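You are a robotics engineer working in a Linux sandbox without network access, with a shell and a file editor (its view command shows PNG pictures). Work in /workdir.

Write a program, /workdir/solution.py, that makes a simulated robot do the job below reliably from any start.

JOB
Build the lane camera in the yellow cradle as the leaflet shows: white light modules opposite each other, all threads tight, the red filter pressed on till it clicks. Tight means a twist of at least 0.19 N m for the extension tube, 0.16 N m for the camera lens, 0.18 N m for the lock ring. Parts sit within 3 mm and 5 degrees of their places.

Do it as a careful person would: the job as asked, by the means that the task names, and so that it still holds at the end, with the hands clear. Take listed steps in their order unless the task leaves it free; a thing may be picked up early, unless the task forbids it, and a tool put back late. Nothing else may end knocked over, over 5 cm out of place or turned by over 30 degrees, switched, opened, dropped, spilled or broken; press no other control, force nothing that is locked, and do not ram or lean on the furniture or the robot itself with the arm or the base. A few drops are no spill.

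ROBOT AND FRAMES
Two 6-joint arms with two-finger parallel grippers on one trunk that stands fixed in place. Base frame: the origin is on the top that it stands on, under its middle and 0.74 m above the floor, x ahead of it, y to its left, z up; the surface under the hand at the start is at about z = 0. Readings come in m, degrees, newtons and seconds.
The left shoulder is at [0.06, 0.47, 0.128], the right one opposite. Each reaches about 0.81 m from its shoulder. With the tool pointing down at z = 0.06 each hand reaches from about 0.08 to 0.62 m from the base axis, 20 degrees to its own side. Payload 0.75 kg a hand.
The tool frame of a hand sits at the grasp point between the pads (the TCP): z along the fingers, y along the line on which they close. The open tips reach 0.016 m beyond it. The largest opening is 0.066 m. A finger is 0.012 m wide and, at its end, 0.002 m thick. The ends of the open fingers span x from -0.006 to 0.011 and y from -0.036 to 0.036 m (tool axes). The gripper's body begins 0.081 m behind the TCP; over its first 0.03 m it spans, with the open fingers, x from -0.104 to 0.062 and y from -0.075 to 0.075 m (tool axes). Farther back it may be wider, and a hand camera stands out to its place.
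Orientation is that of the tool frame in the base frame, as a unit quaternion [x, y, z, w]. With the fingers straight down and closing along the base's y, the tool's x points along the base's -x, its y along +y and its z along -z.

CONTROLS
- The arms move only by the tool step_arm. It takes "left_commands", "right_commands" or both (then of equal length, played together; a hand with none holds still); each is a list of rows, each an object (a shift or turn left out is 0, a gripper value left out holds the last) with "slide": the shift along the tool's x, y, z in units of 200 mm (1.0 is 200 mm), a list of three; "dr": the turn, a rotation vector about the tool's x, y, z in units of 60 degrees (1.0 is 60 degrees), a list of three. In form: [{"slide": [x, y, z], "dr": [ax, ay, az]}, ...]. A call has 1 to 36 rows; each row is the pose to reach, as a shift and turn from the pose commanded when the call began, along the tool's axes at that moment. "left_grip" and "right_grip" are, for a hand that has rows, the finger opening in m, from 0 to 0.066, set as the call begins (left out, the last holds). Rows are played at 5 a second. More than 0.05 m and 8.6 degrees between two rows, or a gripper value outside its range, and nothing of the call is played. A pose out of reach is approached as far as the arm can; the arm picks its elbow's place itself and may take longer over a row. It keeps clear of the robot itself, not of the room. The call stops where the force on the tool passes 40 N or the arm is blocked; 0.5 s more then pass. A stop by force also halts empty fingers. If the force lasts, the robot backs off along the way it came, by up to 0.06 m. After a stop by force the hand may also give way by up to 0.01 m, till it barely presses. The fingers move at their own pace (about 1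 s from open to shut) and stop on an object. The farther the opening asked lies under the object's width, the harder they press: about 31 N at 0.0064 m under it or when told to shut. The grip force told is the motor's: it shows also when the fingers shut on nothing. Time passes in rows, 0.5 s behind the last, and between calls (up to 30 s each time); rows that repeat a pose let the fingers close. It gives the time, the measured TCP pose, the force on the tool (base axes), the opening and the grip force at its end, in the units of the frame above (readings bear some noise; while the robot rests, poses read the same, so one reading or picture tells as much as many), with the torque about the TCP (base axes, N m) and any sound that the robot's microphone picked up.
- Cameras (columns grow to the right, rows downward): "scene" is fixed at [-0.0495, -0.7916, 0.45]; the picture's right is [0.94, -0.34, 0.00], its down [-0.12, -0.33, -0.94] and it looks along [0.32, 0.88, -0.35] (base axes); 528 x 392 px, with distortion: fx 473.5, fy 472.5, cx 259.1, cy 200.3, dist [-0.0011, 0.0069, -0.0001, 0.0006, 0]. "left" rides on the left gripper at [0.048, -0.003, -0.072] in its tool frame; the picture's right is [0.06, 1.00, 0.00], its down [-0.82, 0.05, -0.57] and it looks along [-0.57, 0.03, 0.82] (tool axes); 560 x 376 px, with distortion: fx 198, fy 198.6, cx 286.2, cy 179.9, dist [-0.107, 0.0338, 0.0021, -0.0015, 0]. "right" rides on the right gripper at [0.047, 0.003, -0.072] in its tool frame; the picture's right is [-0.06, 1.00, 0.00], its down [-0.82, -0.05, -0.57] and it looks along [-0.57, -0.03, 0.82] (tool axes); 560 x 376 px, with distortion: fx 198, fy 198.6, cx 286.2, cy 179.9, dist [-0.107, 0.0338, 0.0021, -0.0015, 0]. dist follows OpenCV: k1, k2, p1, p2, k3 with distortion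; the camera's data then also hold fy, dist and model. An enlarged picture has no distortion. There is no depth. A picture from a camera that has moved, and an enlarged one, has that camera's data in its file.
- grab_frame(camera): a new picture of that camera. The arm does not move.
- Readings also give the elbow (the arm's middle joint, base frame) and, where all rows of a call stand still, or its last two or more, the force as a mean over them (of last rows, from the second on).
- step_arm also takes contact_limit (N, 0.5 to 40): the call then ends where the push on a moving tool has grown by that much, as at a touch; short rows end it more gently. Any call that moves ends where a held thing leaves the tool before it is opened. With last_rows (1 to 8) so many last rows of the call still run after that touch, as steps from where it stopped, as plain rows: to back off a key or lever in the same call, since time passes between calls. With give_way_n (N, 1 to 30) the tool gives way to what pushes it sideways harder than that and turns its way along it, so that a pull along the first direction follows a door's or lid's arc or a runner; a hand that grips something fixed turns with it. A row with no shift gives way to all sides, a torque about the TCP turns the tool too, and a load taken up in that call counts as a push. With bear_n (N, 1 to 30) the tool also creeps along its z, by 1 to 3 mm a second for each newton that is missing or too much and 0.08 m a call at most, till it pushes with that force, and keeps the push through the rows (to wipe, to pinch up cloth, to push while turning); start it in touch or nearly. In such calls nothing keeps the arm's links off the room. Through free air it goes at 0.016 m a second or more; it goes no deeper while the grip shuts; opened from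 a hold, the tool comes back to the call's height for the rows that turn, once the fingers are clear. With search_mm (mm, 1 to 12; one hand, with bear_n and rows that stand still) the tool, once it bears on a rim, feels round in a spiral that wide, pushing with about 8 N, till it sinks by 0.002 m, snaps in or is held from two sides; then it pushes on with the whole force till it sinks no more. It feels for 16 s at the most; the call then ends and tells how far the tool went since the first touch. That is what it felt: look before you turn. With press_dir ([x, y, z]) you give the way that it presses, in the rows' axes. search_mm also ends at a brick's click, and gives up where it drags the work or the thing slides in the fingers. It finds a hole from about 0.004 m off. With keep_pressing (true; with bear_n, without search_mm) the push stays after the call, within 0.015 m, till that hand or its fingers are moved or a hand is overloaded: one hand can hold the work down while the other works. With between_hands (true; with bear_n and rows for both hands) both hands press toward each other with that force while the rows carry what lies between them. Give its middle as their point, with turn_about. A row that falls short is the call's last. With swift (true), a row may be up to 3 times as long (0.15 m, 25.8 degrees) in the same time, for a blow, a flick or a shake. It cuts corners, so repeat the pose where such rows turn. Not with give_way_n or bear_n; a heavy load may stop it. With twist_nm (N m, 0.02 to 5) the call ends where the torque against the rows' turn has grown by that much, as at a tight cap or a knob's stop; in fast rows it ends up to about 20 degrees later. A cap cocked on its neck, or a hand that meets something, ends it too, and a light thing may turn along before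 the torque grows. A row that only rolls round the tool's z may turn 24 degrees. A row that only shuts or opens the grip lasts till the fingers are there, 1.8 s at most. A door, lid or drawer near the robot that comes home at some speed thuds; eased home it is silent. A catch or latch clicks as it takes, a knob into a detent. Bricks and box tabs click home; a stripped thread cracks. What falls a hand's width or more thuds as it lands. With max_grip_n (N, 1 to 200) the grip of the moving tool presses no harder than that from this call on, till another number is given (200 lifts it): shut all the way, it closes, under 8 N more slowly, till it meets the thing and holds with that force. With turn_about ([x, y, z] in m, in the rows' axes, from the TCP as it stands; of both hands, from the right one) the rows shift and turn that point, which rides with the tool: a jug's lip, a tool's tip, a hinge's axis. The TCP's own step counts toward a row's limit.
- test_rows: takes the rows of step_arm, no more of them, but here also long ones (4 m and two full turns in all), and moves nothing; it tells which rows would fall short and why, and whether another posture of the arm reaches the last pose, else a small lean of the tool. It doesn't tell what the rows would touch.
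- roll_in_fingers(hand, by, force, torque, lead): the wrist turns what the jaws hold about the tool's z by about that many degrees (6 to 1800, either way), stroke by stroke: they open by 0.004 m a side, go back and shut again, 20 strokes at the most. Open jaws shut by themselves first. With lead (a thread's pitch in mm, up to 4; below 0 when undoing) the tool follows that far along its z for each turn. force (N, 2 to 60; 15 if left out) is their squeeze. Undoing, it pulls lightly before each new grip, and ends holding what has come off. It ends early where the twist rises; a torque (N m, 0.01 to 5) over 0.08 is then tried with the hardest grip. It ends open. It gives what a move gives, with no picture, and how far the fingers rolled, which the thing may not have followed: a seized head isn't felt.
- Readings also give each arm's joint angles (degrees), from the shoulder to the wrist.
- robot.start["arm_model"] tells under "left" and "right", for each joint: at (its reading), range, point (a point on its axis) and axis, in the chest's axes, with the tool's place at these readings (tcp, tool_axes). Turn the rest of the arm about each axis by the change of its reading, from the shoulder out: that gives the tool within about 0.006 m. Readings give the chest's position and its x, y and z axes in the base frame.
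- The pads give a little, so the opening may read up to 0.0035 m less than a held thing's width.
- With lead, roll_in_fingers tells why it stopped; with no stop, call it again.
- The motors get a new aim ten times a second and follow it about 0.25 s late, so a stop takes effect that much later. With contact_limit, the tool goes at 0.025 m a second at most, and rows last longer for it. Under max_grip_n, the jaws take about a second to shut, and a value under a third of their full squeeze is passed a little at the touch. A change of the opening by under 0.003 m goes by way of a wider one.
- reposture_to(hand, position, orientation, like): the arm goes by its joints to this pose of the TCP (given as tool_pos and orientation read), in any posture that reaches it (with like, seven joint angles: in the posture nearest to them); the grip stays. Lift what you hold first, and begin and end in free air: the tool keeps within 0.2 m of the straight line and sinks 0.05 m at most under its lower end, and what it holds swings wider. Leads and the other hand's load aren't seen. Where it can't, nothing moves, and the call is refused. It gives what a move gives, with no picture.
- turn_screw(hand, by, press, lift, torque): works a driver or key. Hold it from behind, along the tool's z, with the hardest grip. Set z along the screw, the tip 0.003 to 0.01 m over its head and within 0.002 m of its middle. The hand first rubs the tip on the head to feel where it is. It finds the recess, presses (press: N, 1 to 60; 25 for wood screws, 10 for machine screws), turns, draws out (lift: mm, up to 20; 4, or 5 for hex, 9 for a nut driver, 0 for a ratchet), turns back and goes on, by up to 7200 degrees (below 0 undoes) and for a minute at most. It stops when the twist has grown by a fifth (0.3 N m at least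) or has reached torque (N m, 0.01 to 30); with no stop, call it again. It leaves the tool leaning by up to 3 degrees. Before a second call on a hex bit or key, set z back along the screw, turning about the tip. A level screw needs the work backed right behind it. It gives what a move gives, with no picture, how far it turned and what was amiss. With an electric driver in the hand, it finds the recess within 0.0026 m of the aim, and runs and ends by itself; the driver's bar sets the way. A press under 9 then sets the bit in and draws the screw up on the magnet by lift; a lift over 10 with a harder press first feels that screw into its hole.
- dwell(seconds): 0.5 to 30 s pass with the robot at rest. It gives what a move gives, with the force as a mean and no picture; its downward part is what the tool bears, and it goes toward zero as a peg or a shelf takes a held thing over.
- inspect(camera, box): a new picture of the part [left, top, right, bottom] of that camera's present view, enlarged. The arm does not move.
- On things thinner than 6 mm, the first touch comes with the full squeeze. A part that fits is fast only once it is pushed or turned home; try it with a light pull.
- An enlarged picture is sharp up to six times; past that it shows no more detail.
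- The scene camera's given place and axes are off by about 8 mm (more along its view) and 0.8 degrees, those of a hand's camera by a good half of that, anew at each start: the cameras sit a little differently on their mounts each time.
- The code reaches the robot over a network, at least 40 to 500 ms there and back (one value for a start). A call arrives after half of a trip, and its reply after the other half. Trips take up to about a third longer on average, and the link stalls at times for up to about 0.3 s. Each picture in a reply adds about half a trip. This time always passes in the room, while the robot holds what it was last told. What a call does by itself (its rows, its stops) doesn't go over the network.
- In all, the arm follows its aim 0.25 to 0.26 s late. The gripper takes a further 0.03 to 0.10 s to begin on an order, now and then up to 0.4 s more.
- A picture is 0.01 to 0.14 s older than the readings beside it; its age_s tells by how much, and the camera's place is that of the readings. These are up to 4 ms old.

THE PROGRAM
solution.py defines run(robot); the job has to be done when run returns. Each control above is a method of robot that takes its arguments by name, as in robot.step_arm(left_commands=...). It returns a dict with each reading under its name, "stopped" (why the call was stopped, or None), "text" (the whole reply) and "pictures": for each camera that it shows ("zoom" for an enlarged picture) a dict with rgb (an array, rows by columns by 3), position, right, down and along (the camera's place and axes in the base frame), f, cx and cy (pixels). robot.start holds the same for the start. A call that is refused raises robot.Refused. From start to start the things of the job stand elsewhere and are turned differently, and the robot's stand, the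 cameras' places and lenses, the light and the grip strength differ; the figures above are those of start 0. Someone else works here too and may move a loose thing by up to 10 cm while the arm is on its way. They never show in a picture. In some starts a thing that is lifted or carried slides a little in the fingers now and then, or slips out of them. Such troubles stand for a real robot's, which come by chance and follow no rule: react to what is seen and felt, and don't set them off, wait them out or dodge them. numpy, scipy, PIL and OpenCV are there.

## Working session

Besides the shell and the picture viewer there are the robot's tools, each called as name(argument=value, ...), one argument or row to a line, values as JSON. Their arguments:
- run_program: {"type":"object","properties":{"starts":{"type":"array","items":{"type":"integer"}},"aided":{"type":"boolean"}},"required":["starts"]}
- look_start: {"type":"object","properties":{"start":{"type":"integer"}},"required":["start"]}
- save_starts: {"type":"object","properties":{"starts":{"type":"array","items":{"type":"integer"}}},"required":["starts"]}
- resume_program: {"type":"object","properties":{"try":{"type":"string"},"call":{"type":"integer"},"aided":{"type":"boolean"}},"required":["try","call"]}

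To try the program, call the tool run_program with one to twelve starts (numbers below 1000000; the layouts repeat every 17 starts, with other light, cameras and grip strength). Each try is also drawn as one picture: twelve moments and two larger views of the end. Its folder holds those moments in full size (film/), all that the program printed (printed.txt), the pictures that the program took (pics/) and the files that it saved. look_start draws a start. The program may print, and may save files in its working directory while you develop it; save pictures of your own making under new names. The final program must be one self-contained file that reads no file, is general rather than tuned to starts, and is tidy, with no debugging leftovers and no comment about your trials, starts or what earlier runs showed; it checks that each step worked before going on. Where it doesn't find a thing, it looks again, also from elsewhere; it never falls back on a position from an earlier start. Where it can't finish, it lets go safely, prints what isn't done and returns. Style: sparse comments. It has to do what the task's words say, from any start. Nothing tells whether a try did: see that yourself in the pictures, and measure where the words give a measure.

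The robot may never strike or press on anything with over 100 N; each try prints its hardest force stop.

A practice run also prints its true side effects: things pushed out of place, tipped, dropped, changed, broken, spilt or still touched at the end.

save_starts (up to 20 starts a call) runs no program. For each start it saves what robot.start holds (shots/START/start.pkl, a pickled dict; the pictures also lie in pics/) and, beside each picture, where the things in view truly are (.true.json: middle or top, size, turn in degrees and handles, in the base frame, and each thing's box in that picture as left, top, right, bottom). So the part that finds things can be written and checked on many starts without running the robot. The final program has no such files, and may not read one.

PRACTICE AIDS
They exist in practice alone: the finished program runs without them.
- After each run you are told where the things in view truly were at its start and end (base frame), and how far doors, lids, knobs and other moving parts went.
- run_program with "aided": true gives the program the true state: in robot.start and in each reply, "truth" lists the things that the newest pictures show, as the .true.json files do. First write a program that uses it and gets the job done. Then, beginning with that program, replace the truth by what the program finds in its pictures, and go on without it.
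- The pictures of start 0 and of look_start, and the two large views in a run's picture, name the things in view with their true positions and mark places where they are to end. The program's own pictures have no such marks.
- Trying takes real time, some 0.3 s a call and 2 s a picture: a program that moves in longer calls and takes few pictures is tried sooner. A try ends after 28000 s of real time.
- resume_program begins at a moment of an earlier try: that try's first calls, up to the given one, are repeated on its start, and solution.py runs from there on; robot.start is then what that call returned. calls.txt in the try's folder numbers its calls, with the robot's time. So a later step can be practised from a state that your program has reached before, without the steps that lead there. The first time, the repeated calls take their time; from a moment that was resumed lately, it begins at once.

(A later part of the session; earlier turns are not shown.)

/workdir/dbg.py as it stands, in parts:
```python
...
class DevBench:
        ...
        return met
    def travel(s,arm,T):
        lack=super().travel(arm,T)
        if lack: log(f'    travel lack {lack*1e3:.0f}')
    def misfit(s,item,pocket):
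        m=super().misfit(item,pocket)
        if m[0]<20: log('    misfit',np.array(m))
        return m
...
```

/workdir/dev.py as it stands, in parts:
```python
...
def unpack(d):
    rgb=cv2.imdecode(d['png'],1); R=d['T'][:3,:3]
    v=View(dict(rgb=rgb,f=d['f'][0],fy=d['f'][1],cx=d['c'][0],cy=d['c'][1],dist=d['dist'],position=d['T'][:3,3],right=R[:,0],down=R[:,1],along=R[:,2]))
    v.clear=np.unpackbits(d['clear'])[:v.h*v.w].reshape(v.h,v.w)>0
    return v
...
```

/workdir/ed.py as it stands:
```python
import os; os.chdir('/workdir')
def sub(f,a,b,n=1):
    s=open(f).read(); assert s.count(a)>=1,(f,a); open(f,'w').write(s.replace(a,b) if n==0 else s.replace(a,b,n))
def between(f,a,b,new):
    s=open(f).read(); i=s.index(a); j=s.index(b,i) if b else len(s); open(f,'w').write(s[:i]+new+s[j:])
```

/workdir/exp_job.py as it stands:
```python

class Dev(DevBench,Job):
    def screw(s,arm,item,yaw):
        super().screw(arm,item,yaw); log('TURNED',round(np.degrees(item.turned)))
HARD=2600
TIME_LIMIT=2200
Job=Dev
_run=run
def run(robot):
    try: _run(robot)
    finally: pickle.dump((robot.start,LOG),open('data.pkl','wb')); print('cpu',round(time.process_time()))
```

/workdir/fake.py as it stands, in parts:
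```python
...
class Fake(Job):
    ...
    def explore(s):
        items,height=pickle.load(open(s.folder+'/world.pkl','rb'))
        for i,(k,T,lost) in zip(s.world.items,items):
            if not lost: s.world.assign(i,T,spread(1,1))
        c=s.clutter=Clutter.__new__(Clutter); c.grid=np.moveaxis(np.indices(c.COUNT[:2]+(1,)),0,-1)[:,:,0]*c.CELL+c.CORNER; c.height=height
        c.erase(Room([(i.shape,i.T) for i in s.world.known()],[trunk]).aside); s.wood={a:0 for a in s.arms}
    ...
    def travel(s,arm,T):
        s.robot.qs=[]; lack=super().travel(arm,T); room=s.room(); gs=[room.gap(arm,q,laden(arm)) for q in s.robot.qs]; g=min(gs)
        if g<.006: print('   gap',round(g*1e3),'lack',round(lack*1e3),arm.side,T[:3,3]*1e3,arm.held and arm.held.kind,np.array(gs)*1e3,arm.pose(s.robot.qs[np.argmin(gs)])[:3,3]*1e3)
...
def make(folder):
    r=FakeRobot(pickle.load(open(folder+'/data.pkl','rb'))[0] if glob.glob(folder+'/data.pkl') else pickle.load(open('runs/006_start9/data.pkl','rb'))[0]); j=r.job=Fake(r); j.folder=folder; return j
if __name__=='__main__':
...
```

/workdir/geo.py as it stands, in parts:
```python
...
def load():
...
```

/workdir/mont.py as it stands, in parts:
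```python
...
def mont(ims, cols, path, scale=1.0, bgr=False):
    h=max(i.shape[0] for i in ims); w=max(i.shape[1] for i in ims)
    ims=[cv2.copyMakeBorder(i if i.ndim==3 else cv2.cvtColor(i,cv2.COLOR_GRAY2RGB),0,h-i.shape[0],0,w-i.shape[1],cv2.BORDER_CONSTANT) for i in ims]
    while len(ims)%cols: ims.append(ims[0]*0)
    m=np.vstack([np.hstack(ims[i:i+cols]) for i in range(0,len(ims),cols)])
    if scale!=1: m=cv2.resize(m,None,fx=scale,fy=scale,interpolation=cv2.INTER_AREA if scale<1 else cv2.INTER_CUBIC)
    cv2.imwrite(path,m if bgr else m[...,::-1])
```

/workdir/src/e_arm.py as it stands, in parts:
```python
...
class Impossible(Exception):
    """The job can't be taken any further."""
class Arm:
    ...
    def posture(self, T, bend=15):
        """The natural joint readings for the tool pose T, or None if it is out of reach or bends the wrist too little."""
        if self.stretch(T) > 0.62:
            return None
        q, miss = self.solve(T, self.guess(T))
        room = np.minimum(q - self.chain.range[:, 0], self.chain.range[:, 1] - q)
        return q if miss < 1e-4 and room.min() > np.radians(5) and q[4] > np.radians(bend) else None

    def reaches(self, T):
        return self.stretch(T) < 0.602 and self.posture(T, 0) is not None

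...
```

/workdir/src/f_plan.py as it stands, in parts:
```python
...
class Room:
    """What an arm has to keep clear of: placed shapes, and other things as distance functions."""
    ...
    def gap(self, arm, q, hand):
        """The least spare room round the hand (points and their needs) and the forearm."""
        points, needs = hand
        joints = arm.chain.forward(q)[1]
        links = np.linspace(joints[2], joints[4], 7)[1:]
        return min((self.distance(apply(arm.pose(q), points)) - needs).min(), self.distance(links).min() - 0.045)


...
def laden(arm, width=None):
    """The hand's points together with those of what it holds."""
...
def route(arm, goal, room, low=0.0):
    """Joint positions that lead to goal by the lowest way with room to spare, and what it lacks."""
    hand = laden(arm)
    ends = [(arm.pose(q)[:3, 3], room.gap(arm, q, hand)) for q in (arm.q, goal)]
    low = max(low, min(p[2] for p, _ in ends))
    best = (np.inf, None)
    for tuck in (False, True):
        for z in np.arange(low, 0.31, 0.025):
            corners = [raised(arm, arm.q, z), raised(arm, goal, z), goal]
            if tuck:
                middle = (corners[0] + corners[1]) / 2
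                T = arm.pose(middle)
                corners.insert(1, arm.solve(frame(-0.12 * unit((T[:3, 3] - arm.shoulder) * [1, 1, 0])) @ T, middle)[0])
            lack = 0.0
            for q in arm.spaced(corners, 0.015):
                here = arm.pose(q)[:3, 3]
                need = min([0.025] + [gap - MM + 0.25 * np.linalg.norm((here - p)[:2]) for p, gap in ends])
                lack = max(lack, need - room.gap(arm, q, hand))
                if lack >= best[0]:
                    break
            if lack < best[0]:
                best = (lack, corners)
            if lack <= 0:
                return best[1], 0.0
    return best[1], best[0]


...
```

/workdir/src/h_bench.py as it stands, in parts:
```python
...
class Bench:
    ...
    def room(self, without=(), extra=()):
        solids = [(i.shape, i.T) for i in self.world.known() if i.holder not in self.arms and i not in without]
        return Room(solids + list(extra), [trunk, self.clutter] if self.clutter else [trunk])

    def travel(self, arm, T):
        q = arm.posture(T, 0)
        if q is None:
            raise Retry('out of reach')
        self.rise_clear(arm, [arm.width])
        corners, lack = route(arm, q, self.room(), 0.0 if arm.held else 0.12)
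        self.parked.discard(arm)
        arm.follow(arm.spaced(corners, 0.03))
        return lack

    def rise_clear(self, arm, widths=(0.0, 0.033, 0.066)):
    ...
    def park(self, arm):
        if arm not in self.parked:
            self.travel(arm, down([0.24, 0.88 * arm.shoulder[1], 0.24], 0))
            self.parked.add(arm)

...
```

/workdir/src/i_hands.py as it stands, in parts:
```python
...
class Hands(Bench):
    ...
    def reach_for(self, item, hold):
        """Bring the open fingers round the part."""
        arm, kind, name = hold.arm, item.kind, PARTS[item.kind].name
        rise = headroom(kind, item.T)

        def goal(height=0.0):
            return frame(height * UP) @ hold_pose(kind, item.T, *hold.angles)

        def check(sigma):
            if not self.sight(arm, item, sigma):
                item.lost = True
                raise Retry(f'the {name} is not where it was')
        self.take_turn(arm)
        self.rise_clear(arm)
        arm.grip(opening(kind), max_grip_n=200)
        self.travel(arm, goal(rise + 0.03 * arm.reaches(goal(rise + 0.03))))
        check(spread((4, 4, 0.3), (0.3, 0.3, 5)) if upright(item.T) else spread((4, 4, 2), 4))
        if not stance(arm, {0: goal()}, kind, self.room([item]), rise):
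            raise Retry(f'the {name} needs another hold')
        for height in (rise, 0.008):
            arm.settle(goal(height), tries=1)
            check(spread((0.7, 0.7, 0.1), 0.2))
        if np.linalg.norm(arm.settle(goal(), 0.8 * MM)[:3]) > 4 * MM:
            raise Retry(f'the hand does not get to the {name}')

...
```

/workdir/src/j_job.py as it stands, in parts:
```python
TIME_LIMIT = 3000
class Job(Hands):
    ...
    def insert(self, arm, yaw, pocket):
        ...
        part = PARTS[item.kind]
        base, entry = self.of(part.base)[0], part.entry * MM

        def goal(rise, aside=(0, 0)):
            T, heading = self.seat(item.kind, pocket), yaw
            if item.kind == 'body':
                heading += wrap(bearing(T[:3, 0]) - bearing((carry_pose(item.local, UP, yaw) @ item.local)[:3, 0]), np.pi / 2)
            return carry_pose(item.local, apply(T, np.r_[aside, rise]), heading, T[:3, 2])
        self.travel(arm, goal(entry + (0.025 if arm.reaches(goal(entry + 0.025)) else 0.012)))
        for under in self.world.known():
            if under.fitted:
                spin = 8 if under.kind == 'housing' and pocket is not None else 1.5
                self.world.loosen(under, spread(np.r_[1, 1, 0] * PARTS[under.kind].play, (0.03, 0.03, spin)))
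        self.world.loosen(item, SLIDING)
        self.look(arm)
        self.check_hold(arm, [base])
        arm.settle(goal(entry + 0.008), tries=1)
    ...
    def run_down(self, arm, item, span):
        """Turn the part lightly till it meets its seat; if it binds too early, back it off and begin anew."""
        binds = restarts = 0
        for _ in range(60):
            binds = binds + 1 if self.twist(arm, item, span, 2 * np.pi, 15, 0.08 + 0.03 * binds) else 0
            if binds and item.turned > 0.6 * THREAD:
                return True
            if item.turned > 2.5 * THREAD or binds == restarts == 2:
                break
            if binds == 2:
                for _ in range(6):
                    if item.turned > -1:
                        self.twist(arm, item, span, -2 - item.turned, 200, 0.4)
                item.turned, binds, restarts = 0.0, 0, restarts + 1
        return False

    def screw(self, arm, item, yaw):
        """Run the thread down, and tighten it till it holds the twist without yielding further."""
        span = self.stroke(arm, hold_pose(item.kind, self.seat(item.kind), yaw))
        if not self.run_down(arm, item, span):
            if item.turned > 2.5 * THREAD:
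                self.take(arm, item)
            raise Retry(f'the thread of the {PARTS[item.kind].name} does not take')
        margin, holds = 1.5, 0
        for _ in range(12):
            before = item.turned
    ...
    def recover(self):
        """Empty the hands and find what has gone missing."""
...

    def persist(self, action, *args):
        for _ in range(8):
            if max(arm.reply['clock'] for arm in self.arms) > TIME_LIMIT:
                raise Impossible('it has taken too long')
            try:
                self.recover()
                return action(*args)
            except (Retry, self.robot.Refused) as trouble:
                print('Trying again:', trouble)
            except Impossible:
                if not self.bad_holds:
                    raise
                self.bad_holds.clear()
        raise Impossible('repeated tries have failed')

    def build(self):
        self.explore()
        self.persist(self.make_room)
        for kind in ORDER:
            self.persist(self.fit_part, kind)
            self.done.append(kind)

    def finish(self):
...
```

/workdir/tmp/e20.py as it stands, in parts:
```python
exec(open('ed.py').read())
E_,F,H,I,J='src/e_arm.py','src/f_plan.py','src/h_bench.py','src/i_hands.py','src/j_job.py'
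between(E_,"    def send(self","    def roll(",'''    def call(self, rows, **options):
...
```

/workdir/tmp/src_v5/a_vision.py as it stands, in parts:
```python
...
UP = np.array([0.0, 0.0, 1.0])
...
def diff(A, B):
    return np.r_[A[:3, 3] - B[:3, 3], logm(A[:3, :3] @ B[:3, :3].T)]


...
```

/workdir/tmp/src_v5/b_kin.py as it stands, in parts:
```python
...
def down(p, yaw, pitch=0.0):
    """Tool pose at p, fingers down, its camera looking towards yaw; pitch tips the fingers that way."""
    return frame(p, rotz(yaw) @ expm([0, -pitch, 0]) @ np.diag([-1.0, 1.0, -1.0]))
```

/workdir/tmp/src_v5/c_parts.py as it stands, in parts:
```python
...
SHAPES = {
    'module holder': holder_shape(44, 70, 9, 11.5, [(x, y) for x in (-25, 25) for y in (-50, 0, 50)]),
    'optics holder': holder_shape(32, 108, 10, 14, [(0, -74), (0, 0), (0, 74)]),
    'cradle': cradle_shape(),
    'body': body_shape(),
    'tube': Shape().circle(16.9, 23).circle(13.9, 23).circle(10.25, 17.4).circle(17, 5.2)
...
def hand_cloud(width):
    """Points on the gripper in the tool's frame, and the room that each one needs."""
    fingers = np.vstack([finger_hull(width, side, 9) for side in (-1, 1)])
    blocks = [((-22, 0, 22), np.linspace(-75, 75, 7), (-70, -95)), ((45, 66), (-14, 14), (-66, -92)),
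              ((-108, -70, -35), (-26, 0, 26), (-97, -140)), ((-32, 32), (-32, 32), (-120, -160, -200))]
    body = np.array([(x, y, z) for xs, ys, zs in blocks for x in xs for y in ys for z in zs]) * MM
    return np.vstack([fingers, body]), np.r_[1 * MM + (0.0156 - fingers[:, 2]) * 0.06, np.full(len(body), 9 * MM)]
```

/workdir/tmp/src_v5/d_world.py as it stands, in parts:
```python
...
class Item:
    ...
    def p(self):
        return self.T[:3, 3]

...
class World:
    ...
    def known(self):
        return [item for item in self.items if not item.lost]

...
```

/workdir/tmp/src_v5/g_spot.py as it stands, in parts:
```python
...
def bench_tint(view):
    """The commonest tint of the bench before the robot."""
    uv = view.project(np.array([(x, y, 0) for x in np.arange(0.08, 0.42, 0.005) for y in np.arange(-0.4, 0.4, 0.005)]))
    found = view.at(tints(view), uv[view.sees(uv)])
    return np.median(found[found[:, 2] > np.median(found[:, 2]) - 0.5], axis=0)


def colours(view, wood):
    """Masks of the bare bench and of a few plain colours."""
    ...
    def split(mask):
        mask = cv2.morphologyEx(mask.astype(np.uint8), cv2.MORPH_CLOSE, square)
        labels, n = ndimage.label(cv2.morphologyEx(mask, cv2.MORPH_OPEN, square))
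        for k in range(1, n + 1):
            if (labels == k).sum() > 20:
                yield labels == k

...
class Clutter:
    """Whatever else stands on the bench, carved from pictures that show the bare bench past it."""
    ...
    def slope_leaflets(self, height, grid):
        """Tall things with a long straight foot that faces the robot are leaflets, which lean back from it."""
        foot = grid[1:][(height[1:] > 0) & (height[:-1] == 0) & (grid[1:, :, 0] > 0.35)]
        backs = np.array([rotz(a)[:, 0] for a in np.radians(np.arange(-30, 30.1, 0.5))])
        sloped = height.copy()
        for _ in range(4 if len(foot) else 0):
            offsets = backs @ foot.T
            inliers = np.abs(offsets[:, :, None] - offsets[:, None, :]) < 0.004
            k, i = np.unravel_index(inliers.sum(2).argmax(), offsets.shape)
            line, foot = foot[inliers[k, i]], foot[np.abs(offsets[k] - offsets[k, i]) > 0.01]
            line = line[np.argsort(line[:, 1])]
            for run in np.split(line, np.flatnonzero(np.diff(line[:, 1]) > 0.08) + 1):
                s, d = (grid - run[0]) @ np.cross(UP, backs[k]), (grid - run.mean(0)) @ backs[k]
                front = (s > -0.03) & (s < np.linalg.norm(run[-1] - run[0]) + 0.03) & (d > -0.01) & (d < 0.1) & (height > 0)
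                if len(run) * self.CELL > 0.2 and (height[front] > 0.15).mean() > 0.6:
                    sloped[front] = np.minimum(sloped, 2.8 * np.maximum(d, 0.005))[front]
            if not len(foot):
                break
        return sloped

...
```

View /workdir/tmp/a.png

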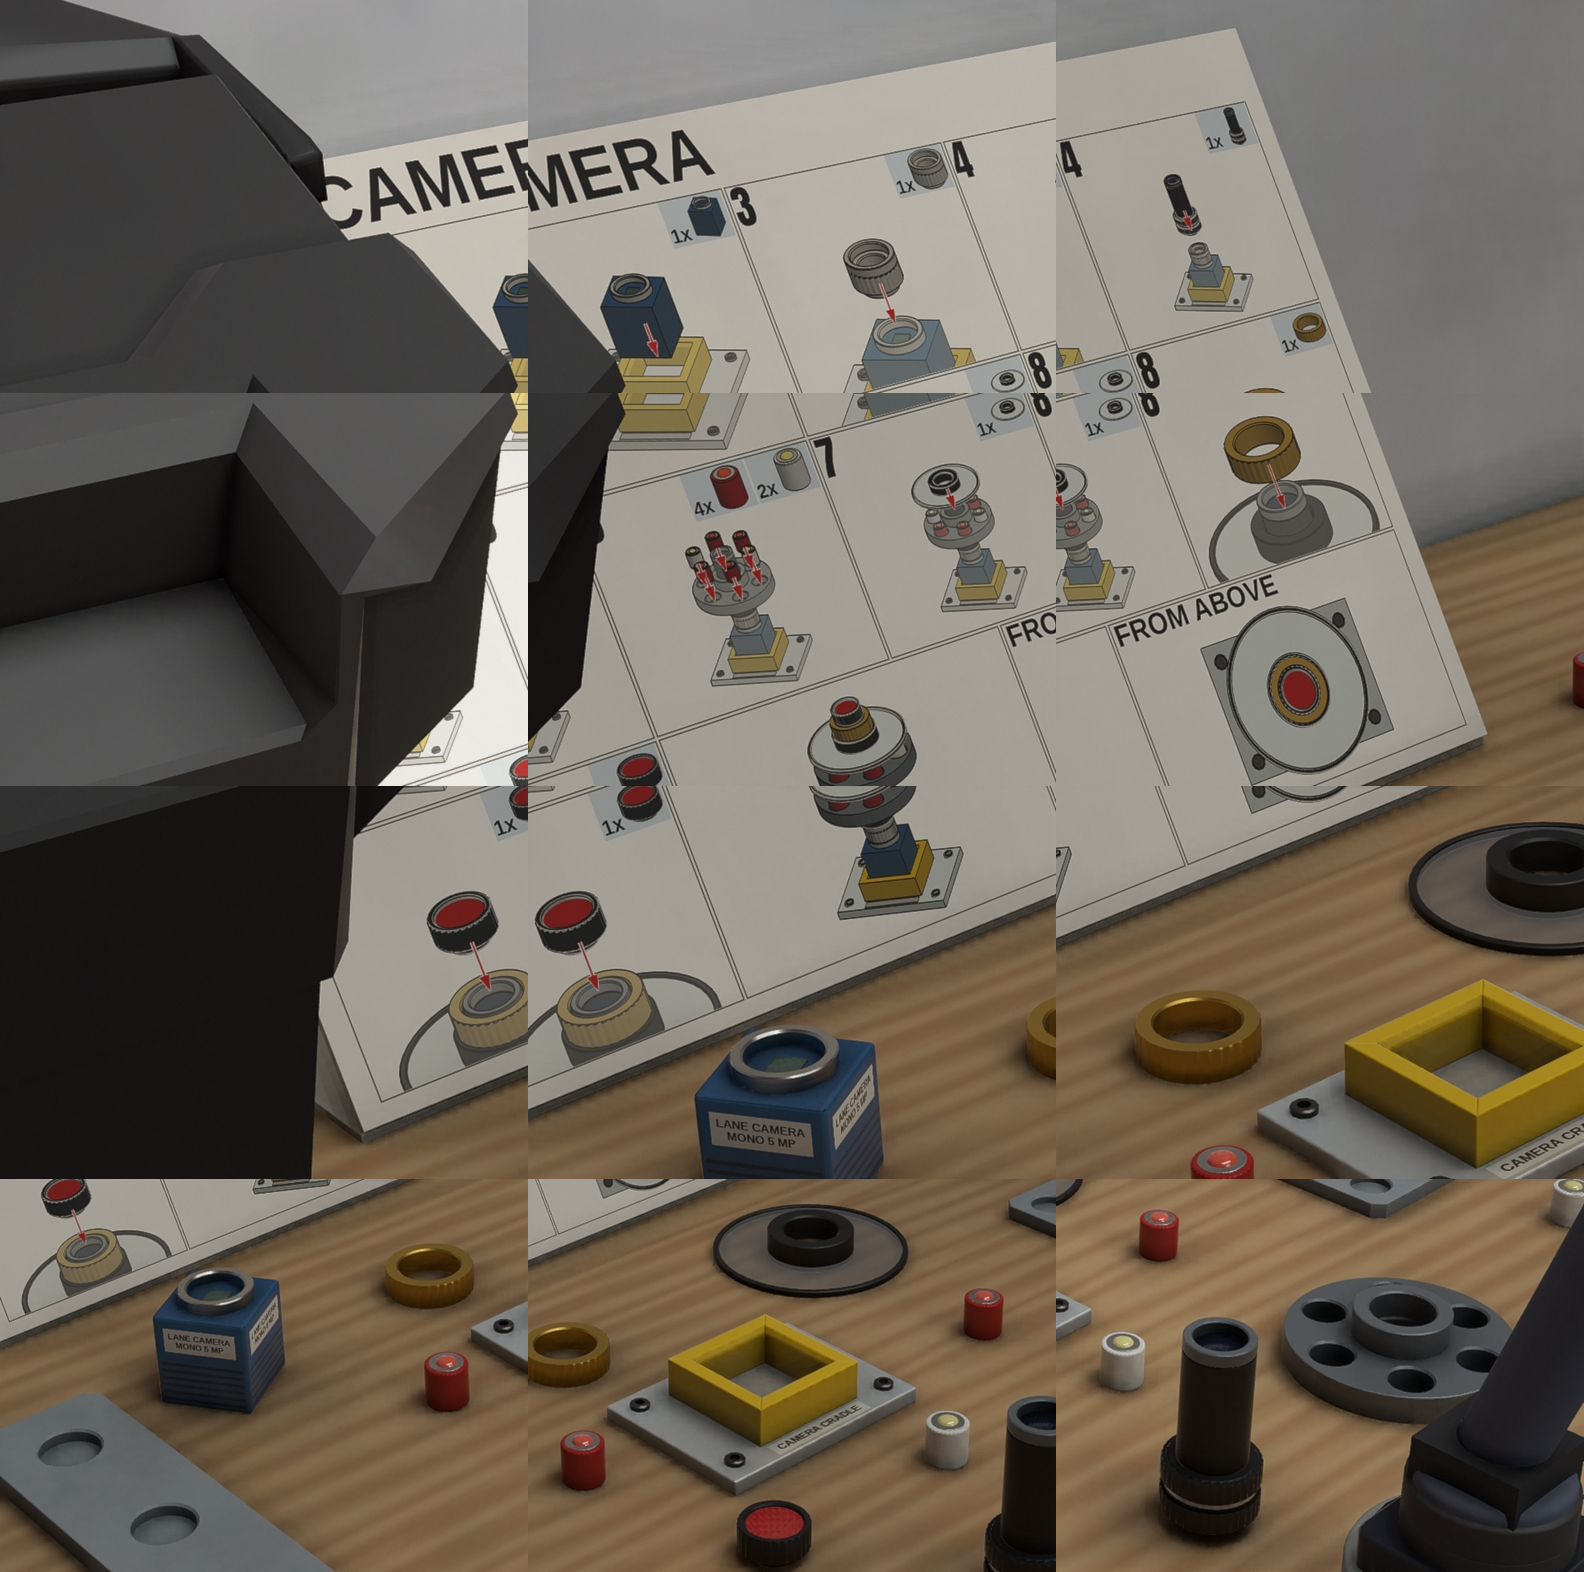

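```bash
cd /workdir && for f in runs/01[5-9]_*/log.txt; do grep -n -B3 "left the tool" $f | grep -v "^--" | cut -c1-150 | sed "s|^|${f:5:12} |" | head -8; done; echo; grep -h "^!!!!" runs/01[6-9]_*/log.txt | sed 's/at [0-9]* N//' | cut -c1-110 | sort | uniq -c | sort -rn
```

```text
019_start28/ 216-  look 80 r housing 0.11 [ 0.  0.  0.  0. -0.]  TRUE [0.141, -0.055] z0.0 yaw-30 tilt0
019_start28/ 217-  look 81 r housing 0.11 [ 0.  0.  0.  0. -0.]  TRUE [0.141, -0.055] z0.0 yaw-30 tilt0
019_start28/ 218-t=593 c293 SET_DOWN right    False
019_start28/ 219:    c294 t=598 {} F=[0.1, -0.8, 0.0] Tz=0.04 w=0.0001 g=24.3 j6=3.5 stopped in row 1 (right hand): the held thing left the tool; the comma 
019_start29/ 467-    c528 t=1005 {'max_grip_n': 200, 'right_grip': 0.0} F=[-0.4, 0.5, 5.9] Tz=-0.02 w=0.0184 g=33.3 j6=2.2  
019_start29/ 468-  look 172 r red 0.97 [ 0.5 -0.   0.6  0.2 -0.6]  TRUE [0.291, -0.113] z0.017 yaw56 tilt1
019_start29/ 469-t=1007 c530 SET_DOWN right  
019_start29/ 470:    c532 t=1014 {'right_grip': 0.0} F=[-0.2, -0.1, -0.7] Tz=-0.02 w=0.0 g=23.8 j6=-4.3 stopped in row 1 (right hand): the held thing left the tool
019_start29/ 471:!!!! set_down Retry('stopped in row 1 (right hand): the held thing left the tool; the commanded pose is now the measured one')

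      8 !!!! pick Retry('the fingers did not close on the camera lens')
      7 !!!! pick Retry('stopped in row 4 (right hand): the force on the tool passed its limit  (the readings are from
      6 !!!! insert Retry('the red light module does not go in')
      5 !!!! fit_part Retry('no camera lens is to be seen')
      4 !!!! pick Retry('the red light module is not where it was')
      2 !!!! lay_ready Impossible('there is no room to stand the red light module up')
      1 !!!! set_down Retry('the ring light housing has slipped in the fingers')
      1 !!!! set_down Retry('stopped in row 8 (right hand): the arm was blocked (hand on something outside); the comma
      1 !!!! set_down Retry('stopped in row 7 (right hand): the arm was blocked; the commanded pose is now the measure
      1 !!!! set_down Retry('stopped in row 1 (right hand): the held thing left the tool; the commanded pose is now th
      1 !!!! screw Retry('the camera lens does not stand in its thread')
      1 !!!! screw Retry('stopped in row 1 (left hand): the force on the tool passed its limit  (the readings are from
      1 !!!! pick Retry('the window cover needs another hold')
      1 !!!! pick Retry('the ring light housing is not where it was')
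      1 !!!! pick Retry('the ring light housing has shifted in the fingers')
      1 !!!! pick Retry('the red light module needs another hold')
      1 !!!! pick Retry('the extension tube is not where it was')
      1 !!!! pick Retry('the camera lens is not where it was')
      1 !!!! pick Retry('stopped in row 1 (right hand): the force on the tool passed its limit  (the readings are from
      1 !!!! pick Retry('out of reach')
      1 !!!! lay_ready Impossible('there is no room to stand the camera lens up')
      1 !!!! insert Retry('the red light module has shifted in the fingers')
      1 !!!! insert Retry('the camera lens does not go in')
      1 !!!! fit_part Impossible('no hand reaches the place of the camera body')
      1 !!!! confirm Retry('the white light module sits askew')
      1 !!!! confirm Retry('the red light module sits askew')
      1 !!!! check_seat Retry('the red light module sits askew')
```

```bash
cd /workdir && cat > tmp/e21.py <<'E'
exec(open('ed.py').read())
E_,F,G,H,I,J='src/e_arm.py','src/f_plan.py','src/g_spot.py','src/h_bench.py','src/i_hands.py','src/j_job.py'
between(G,"        for _ in range(4 if len(foot)","        return sloped",'''        for _ in range(6):
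            if len(foot) < 40:
                break
            offsets = backs @ foot.T
            inliers = (np.abs(offsets[:, :, None] - offsets[:, None, :]) < 0.004) & (cdist(foot, foot) < 0.25)
            k, i = np.unravel_index(inliers.sum(2).argmax(), offsets.shape)
            line = foot[inliers[k, i]]
            line = line[np.argsort(line[:, 1])]
            run = max(np.split(line, np.flatnonzero(np.diff(line[:, 1]) > 0.08) + 1), key=len)
            foot = foot[cdist(foot, run).min(1) > 0.012]
            s, d = (grid - run[0]) @ np.cross(UP, backs[k]), (grid - run.mean(0)) @ backs[k]
            front = (s > -0.03) & (s < np.linalg.norm(run[-1] - run[0]) + 0.03) & (d > -0.01) & (d < 0.1) & (height > 0)
            if len(run) * self.CELL > 0.2 and (height[front] > 0.15).mean() > 0.6:
                sloped[front] = np.minimum(sloped, 2.8 * np.maximum(d, 0.005))[front]
''')
sub(H,'''            self.travel(arm, down([0.24, 0.88 * arm.shoulder[1], 0.24], 0))
''','''            room = self.room()
            places = [down([x, y * arm.shoulder[1], z], 0) for x, y in ((0.24, 0.88), (0.2, 0.7)) for z in (0.24, 0.28)]
            self.travel(arm, max(filter(arm.reaches, places),
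                                 key=lambda T: min(room.gap(arm, arm.posture(T, 0), hand_cloud(0.066)), 0.02)))
''')
sub(H,'''        corners, lack = route(''','''        corners = route(''')
sub(H,"        return lack\n","")
sub(F,"by the lowest way with room to spare, and what it lacks.","by the lowest way with room to spare, or else by the roomiest.")
sub(F,"return best[1], 0.0","return corners")
sub(F,"    return best[1], best[0]\n","    return best[1]\n")
between(J,"    def persist(","    def build(",'''    def persist(self, action, *args):
        """Do a step; begin it again after a mishap, and look afresh at the loose parts before calling it impossible."""
        dead_ends = 0
        for _ in range(8):
            if max(arm.reply['clock'] for arm in self.arms) > TIME_LIMIT:
                raise Impossible('it has taken too long')
            try:
                self.recover()
                return action(*args)
            except (Retry, self.robot.Refused) as trouble:
                print('Trying again:', trouble)
            except Impossible as trouble:
                dead_ends += 1
                if dead_ends > 2:
                    raise
                print('Looking again:', trouble)
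                self.bad_holds.clear()
                for item in self.world.known():
                    item.lost = item.kind in args and item.holder is None and item.p[2] < 0.04
        raise Impossible('repeated tries have failed')

''')
between('dbg.py',"    def travel(s","    def misfit","")
sub('fake.py',"lack=super().travel(arm,T);","lack=0; super().travel(arm,T);")
E
python3 tmp/e21.py; cat > tmp/cl.py <<'E'
exec(open('dev.py').read())
ims=[]
for d in sorted(glob.glob('runs/019_*'))+['runs/018_start%d'%k for k in (1,5,8,9,10)]:
    L=[l for l in pickle.load(open(d+'/data.pkl','rb'))[1] if l['what']=='look' and l['view']['f'][0]<230]
    wood={l['side']:bench_tint(unpack(l['view'])) for l in L[::-1]} if 0 else {}
    items,h=pickle.load(open(d+'/world.pkl','rb')); sights=[]
    for l in L[:12]:
        v=unpack(l['view']); wood.setdefault(l['side'],bench_tint(v)); sights.append((v,ndimage.binary_opening(colours(v,wood[l['side']])['bare'],np.ones((5,5)))))
    c=Clutter(sights,Room([(SHAPES[k],T) for k,T,lost in items if not lost],[trunk]).aside)
    h=c.height; im=cv2.applyColorMap((np.sqrt(h/.285)*255).astype(np.uint8),cv2.COLORMAP_JET); im[h==0]=255
    im=cv2.resize(im,None,fx=1.5,fy=1.5,interpolation=cv2.INTER_NEAREST)[::-1,::-1].copy(); cv2.putText(im,d[14:],(170,200),0,.6,(0,0,0),2); ims.append(im)
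mont(ims,4,'tmp/a.png',1,bgr=True)
E
python3 tmp/cl.py
```

```text
(no output)
```

View /workdir/tmp/a.png

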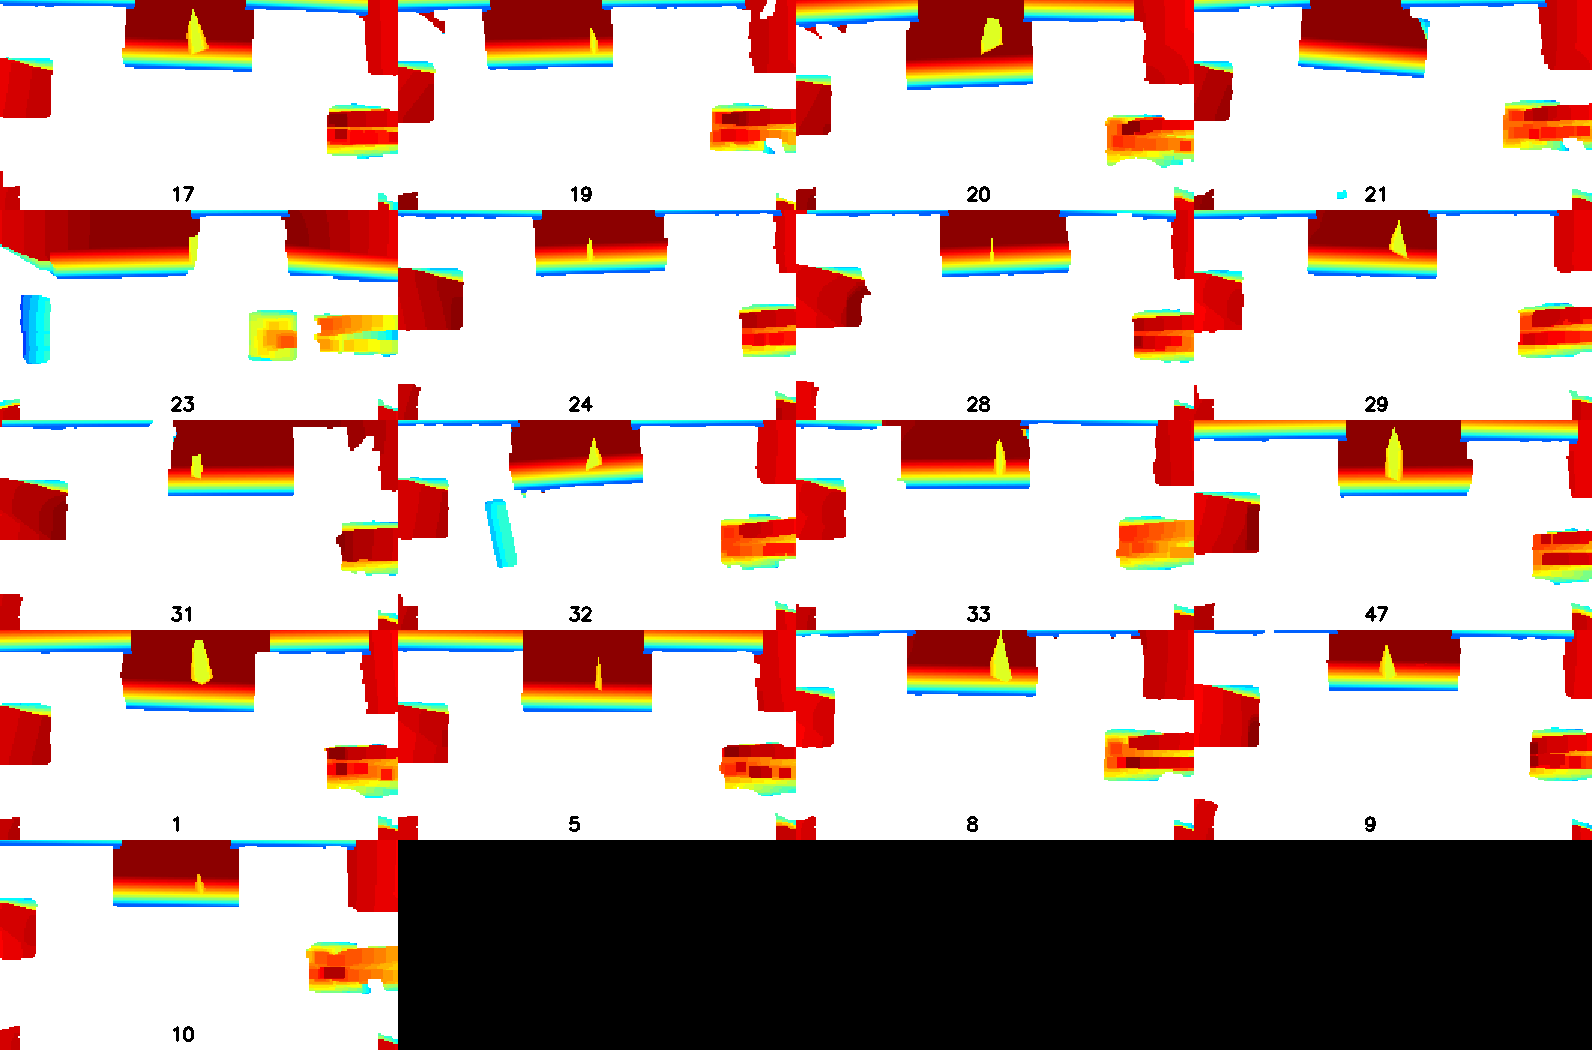

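```bash
cd /workdir && python3 - <<'E'
exec(open('ed.py').read())
sub('src/g_spot.py',"(grid[1:, :, 0] > 0.35)]","(np.abs(grid[1:, :, 0] - 0.48) < 0.12)]")
E
export OMP_NUM_THREADS=1 OPENBLAS_NUM_THREADS=1; (timeout 400 python3 fake.py runs/019_start{32,20,23} runs/018_start10 > tmp/r0.txt 2>&1 &) ; timeout 400 python3 fake.py runs/019_start{47,31,33,19} > tmp/r1.txt 2>&1; sleep 20; cat tmp/r0.txt tmp/r1.txt | grep -v "^ pick\|^  down" | cut -c1-200; python3 mk.py exp_job.py
```

```text
===== runs/019_start32
   gap 6 lack 0 right [340.   8. 158.] red [ 31.  45.  64.  85. 106.  98.  89.  78.  68.  58.  49.  41.  32.  35.  32.  31.  29.  27.  22.  19.  17.  16.   6.] [340.   8. 158.]
cpu 61 calls 345 clock 771 pics 182
===== runs/019_start20
   gap 6 lack 0 right [269.  42. 157.] white [36. 47. 46. 47. 51. 57. 65. 73. 82. 92. 82. 73. 66. 62. 52. 40. 35. 27. 22. 20. 18. 14.  9.  6.  6.] [269.  42. 157.]
cpu 35 calls 308 clock 706 pics 161
===== runs/019_start23
cpu 34 calls 315 clock 693 pics 168
===== runs/018_start10
   gap 4 lack 0 left [188.  61.  70.] None [34. 32. 31. 31. 32. 35. 39. 44. 36. 45. 55. 65. 51. 37. 31. 17.  4.] [188.  61.  70.]
   gap 3 lack 0 left [309.  81. 205.] ring [ 3. 13. 25. 28. 40. 35. 35. 40. 48. 56. 68. 49. 39. 35. 27. 26. 25. 25.] [189.  58.  63.]
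cpu 41 calls 347 clock 801 pics 182
===== runs/019_start47
   gap -6 lack 0 right [ 104. -188.   74.] None [32. 56. 80. 78. 73. 60. 49. 39. 30. 28. 20.  8. -6.] [ 104. -188.   74.]
   gap 4 lack 0 left [366.  41.  71.] None [ 36.  31.  43.  66.  91. 118. 144. 152. 146. 144. 147. 150. 126. 102.  80.  61.  46.  30.  25.  10.   4.] [366.  41.  71.]
   gap 5 lack 0 left [262. -21. 205.] ring [  5.  11.  19.  34.  39.  53.  66.  84. 105. 128. 125. 123. 120. 118. 115. 113. 111. 109. 108. 106. 104. 103. 102. 101. 100.  99.  99.  98.  98.  98.  98.  
cpu 41 calls 279 clock 628 pics 147
===== runs/019_start31
cpu 66 calls 335 clock 762 pics 175
===== runs/019_start33
cpu 57 calls 358 clock 817 pics 189
===== runs/019_start19
   gap 4 lack 0 left [307.  79. 208.] cover [16. 18.  4.  6. 22. 18. 36. 38. 39. 37. 34. 33. 25.] [384.   1. 119.]
   gap 2 lack 0 left [154. 330.  75.] None [11. 18. 25. 34. 45. 71. 94. 88. 68. 42. 18. 15.  5.  2.] [154. 330.  75.]
   gap 2 lack 0 left [307.  79. 210.] filter [ 2.  2.  2.  5.  5. 31. 57. 66. 78. 81. 57. 36. 32. 32. 31. 31. 31.] [154. 330.  89.]
cpu 35 calls 337 clock 765 pics 175
```

```bash
cd /workdir && python3 - <<'E'
exec(open('ed.py').read())
H,I,J='src/h_bench.py','src/i_hands.py','src/j_job.py'
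sub(H,"    def travel(self",'''    def spare(self, arm, T):
        """The room that the arm would have to spare with its tool at T; less than none if it doesn't reach."""
        return self.room().gap(arm, arm.posture(T, 0), laden(arm)) if arm.reaches(T) else -1.0

    def travel(self''')
between(H,"            room = self.room()\n            places","            self.parked.add",'''            places = [down([x, y * arm.shoulder[1], z], 0) for x, y in ((0.24, 0.88), (0.2, 0.7)) for z in (0.24, 0.28)]
            self.travel(arm, max(places, key=lambda T: min(self.spare(arm, T), 0.02)))
''')
sub(I,"0.03 * arm.reaches(goal(rise + 0.03))","0.03 * (self.spare(arm, goal(rise + 0.03)) > 0)")
sub(J,"if arm.reaches(goal(entry + 0.025)) else","if self.spare(arm, goal(entry + 0.025)) > 0 else")
E
export OMP_NUM_THREADS=1 OPENBLAS_NUM_THREADS=1; (timeout 400 python3 fake.py runs/019_start19 > tmp/r0.txt 2>&1 &) ; timeout 400 python3 fake.py runs/019_start47 > tmp/r1.txt 2>&1; sleep 5; cat tmp/r0.txt tmp/r1.txt | grep -v "^ pick\|^  down" | cut -c1-200; python3 mk.py exp_job.py
```

```text
===== runs/019_start19
   gap 4 lack 0 left [307.  79. 208.] cover [16. 18.  4.  6. 22. 18. 36. 38. 39. 37. 34. 33. 25.] [384.   1. 119.]
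   gap 2 lack 0 left [154. 330.  75.] None [11. 18. 25. 34. 45. 71. 94. 88. 68. 42. 18. 15.  5.  2.] [154. 330.  75.]
   gap 2 lack 0 left [307.  79. 210.] filter [ 2.  2.  2.  5.  5. 31. 57. 66. 78. 81. 57. 36. 32. 32. 31. 31. 31.] [154. 330.  89.]
cpu 38 calls 337 clock 765 pics 175
===== runs/019_start47
   gap -7 lack 0 right [ 104. -188.   44.] None [32. 56. 80. 78. 73. 60. 49. 39. 30. 28. 20.  6. -7. 14.] [ 105. -186.   69.]
   gap 4 lack 0 left [366.  41.  71.] None [ 36.  31.  43.  66.  91. 118. 144. 152. 146. 144. 147. 150. 126. 102.  80.  61.  46.  30.  25.  10.   4.] [366.  41.  71.]
   gap 5 lack 0 left [262. -21. 205.] ring [  5.  11.  19.  34.  39.  53.  66.  84. 105. 128. 125. 123. 120. 118. 115. 113. 111. 109. 108. 106. 104. 103. 102. 101. 100.  99.  99.  98.  98.  98.  98.  
cpu 41 calls 279 clock 628 pics 147
```

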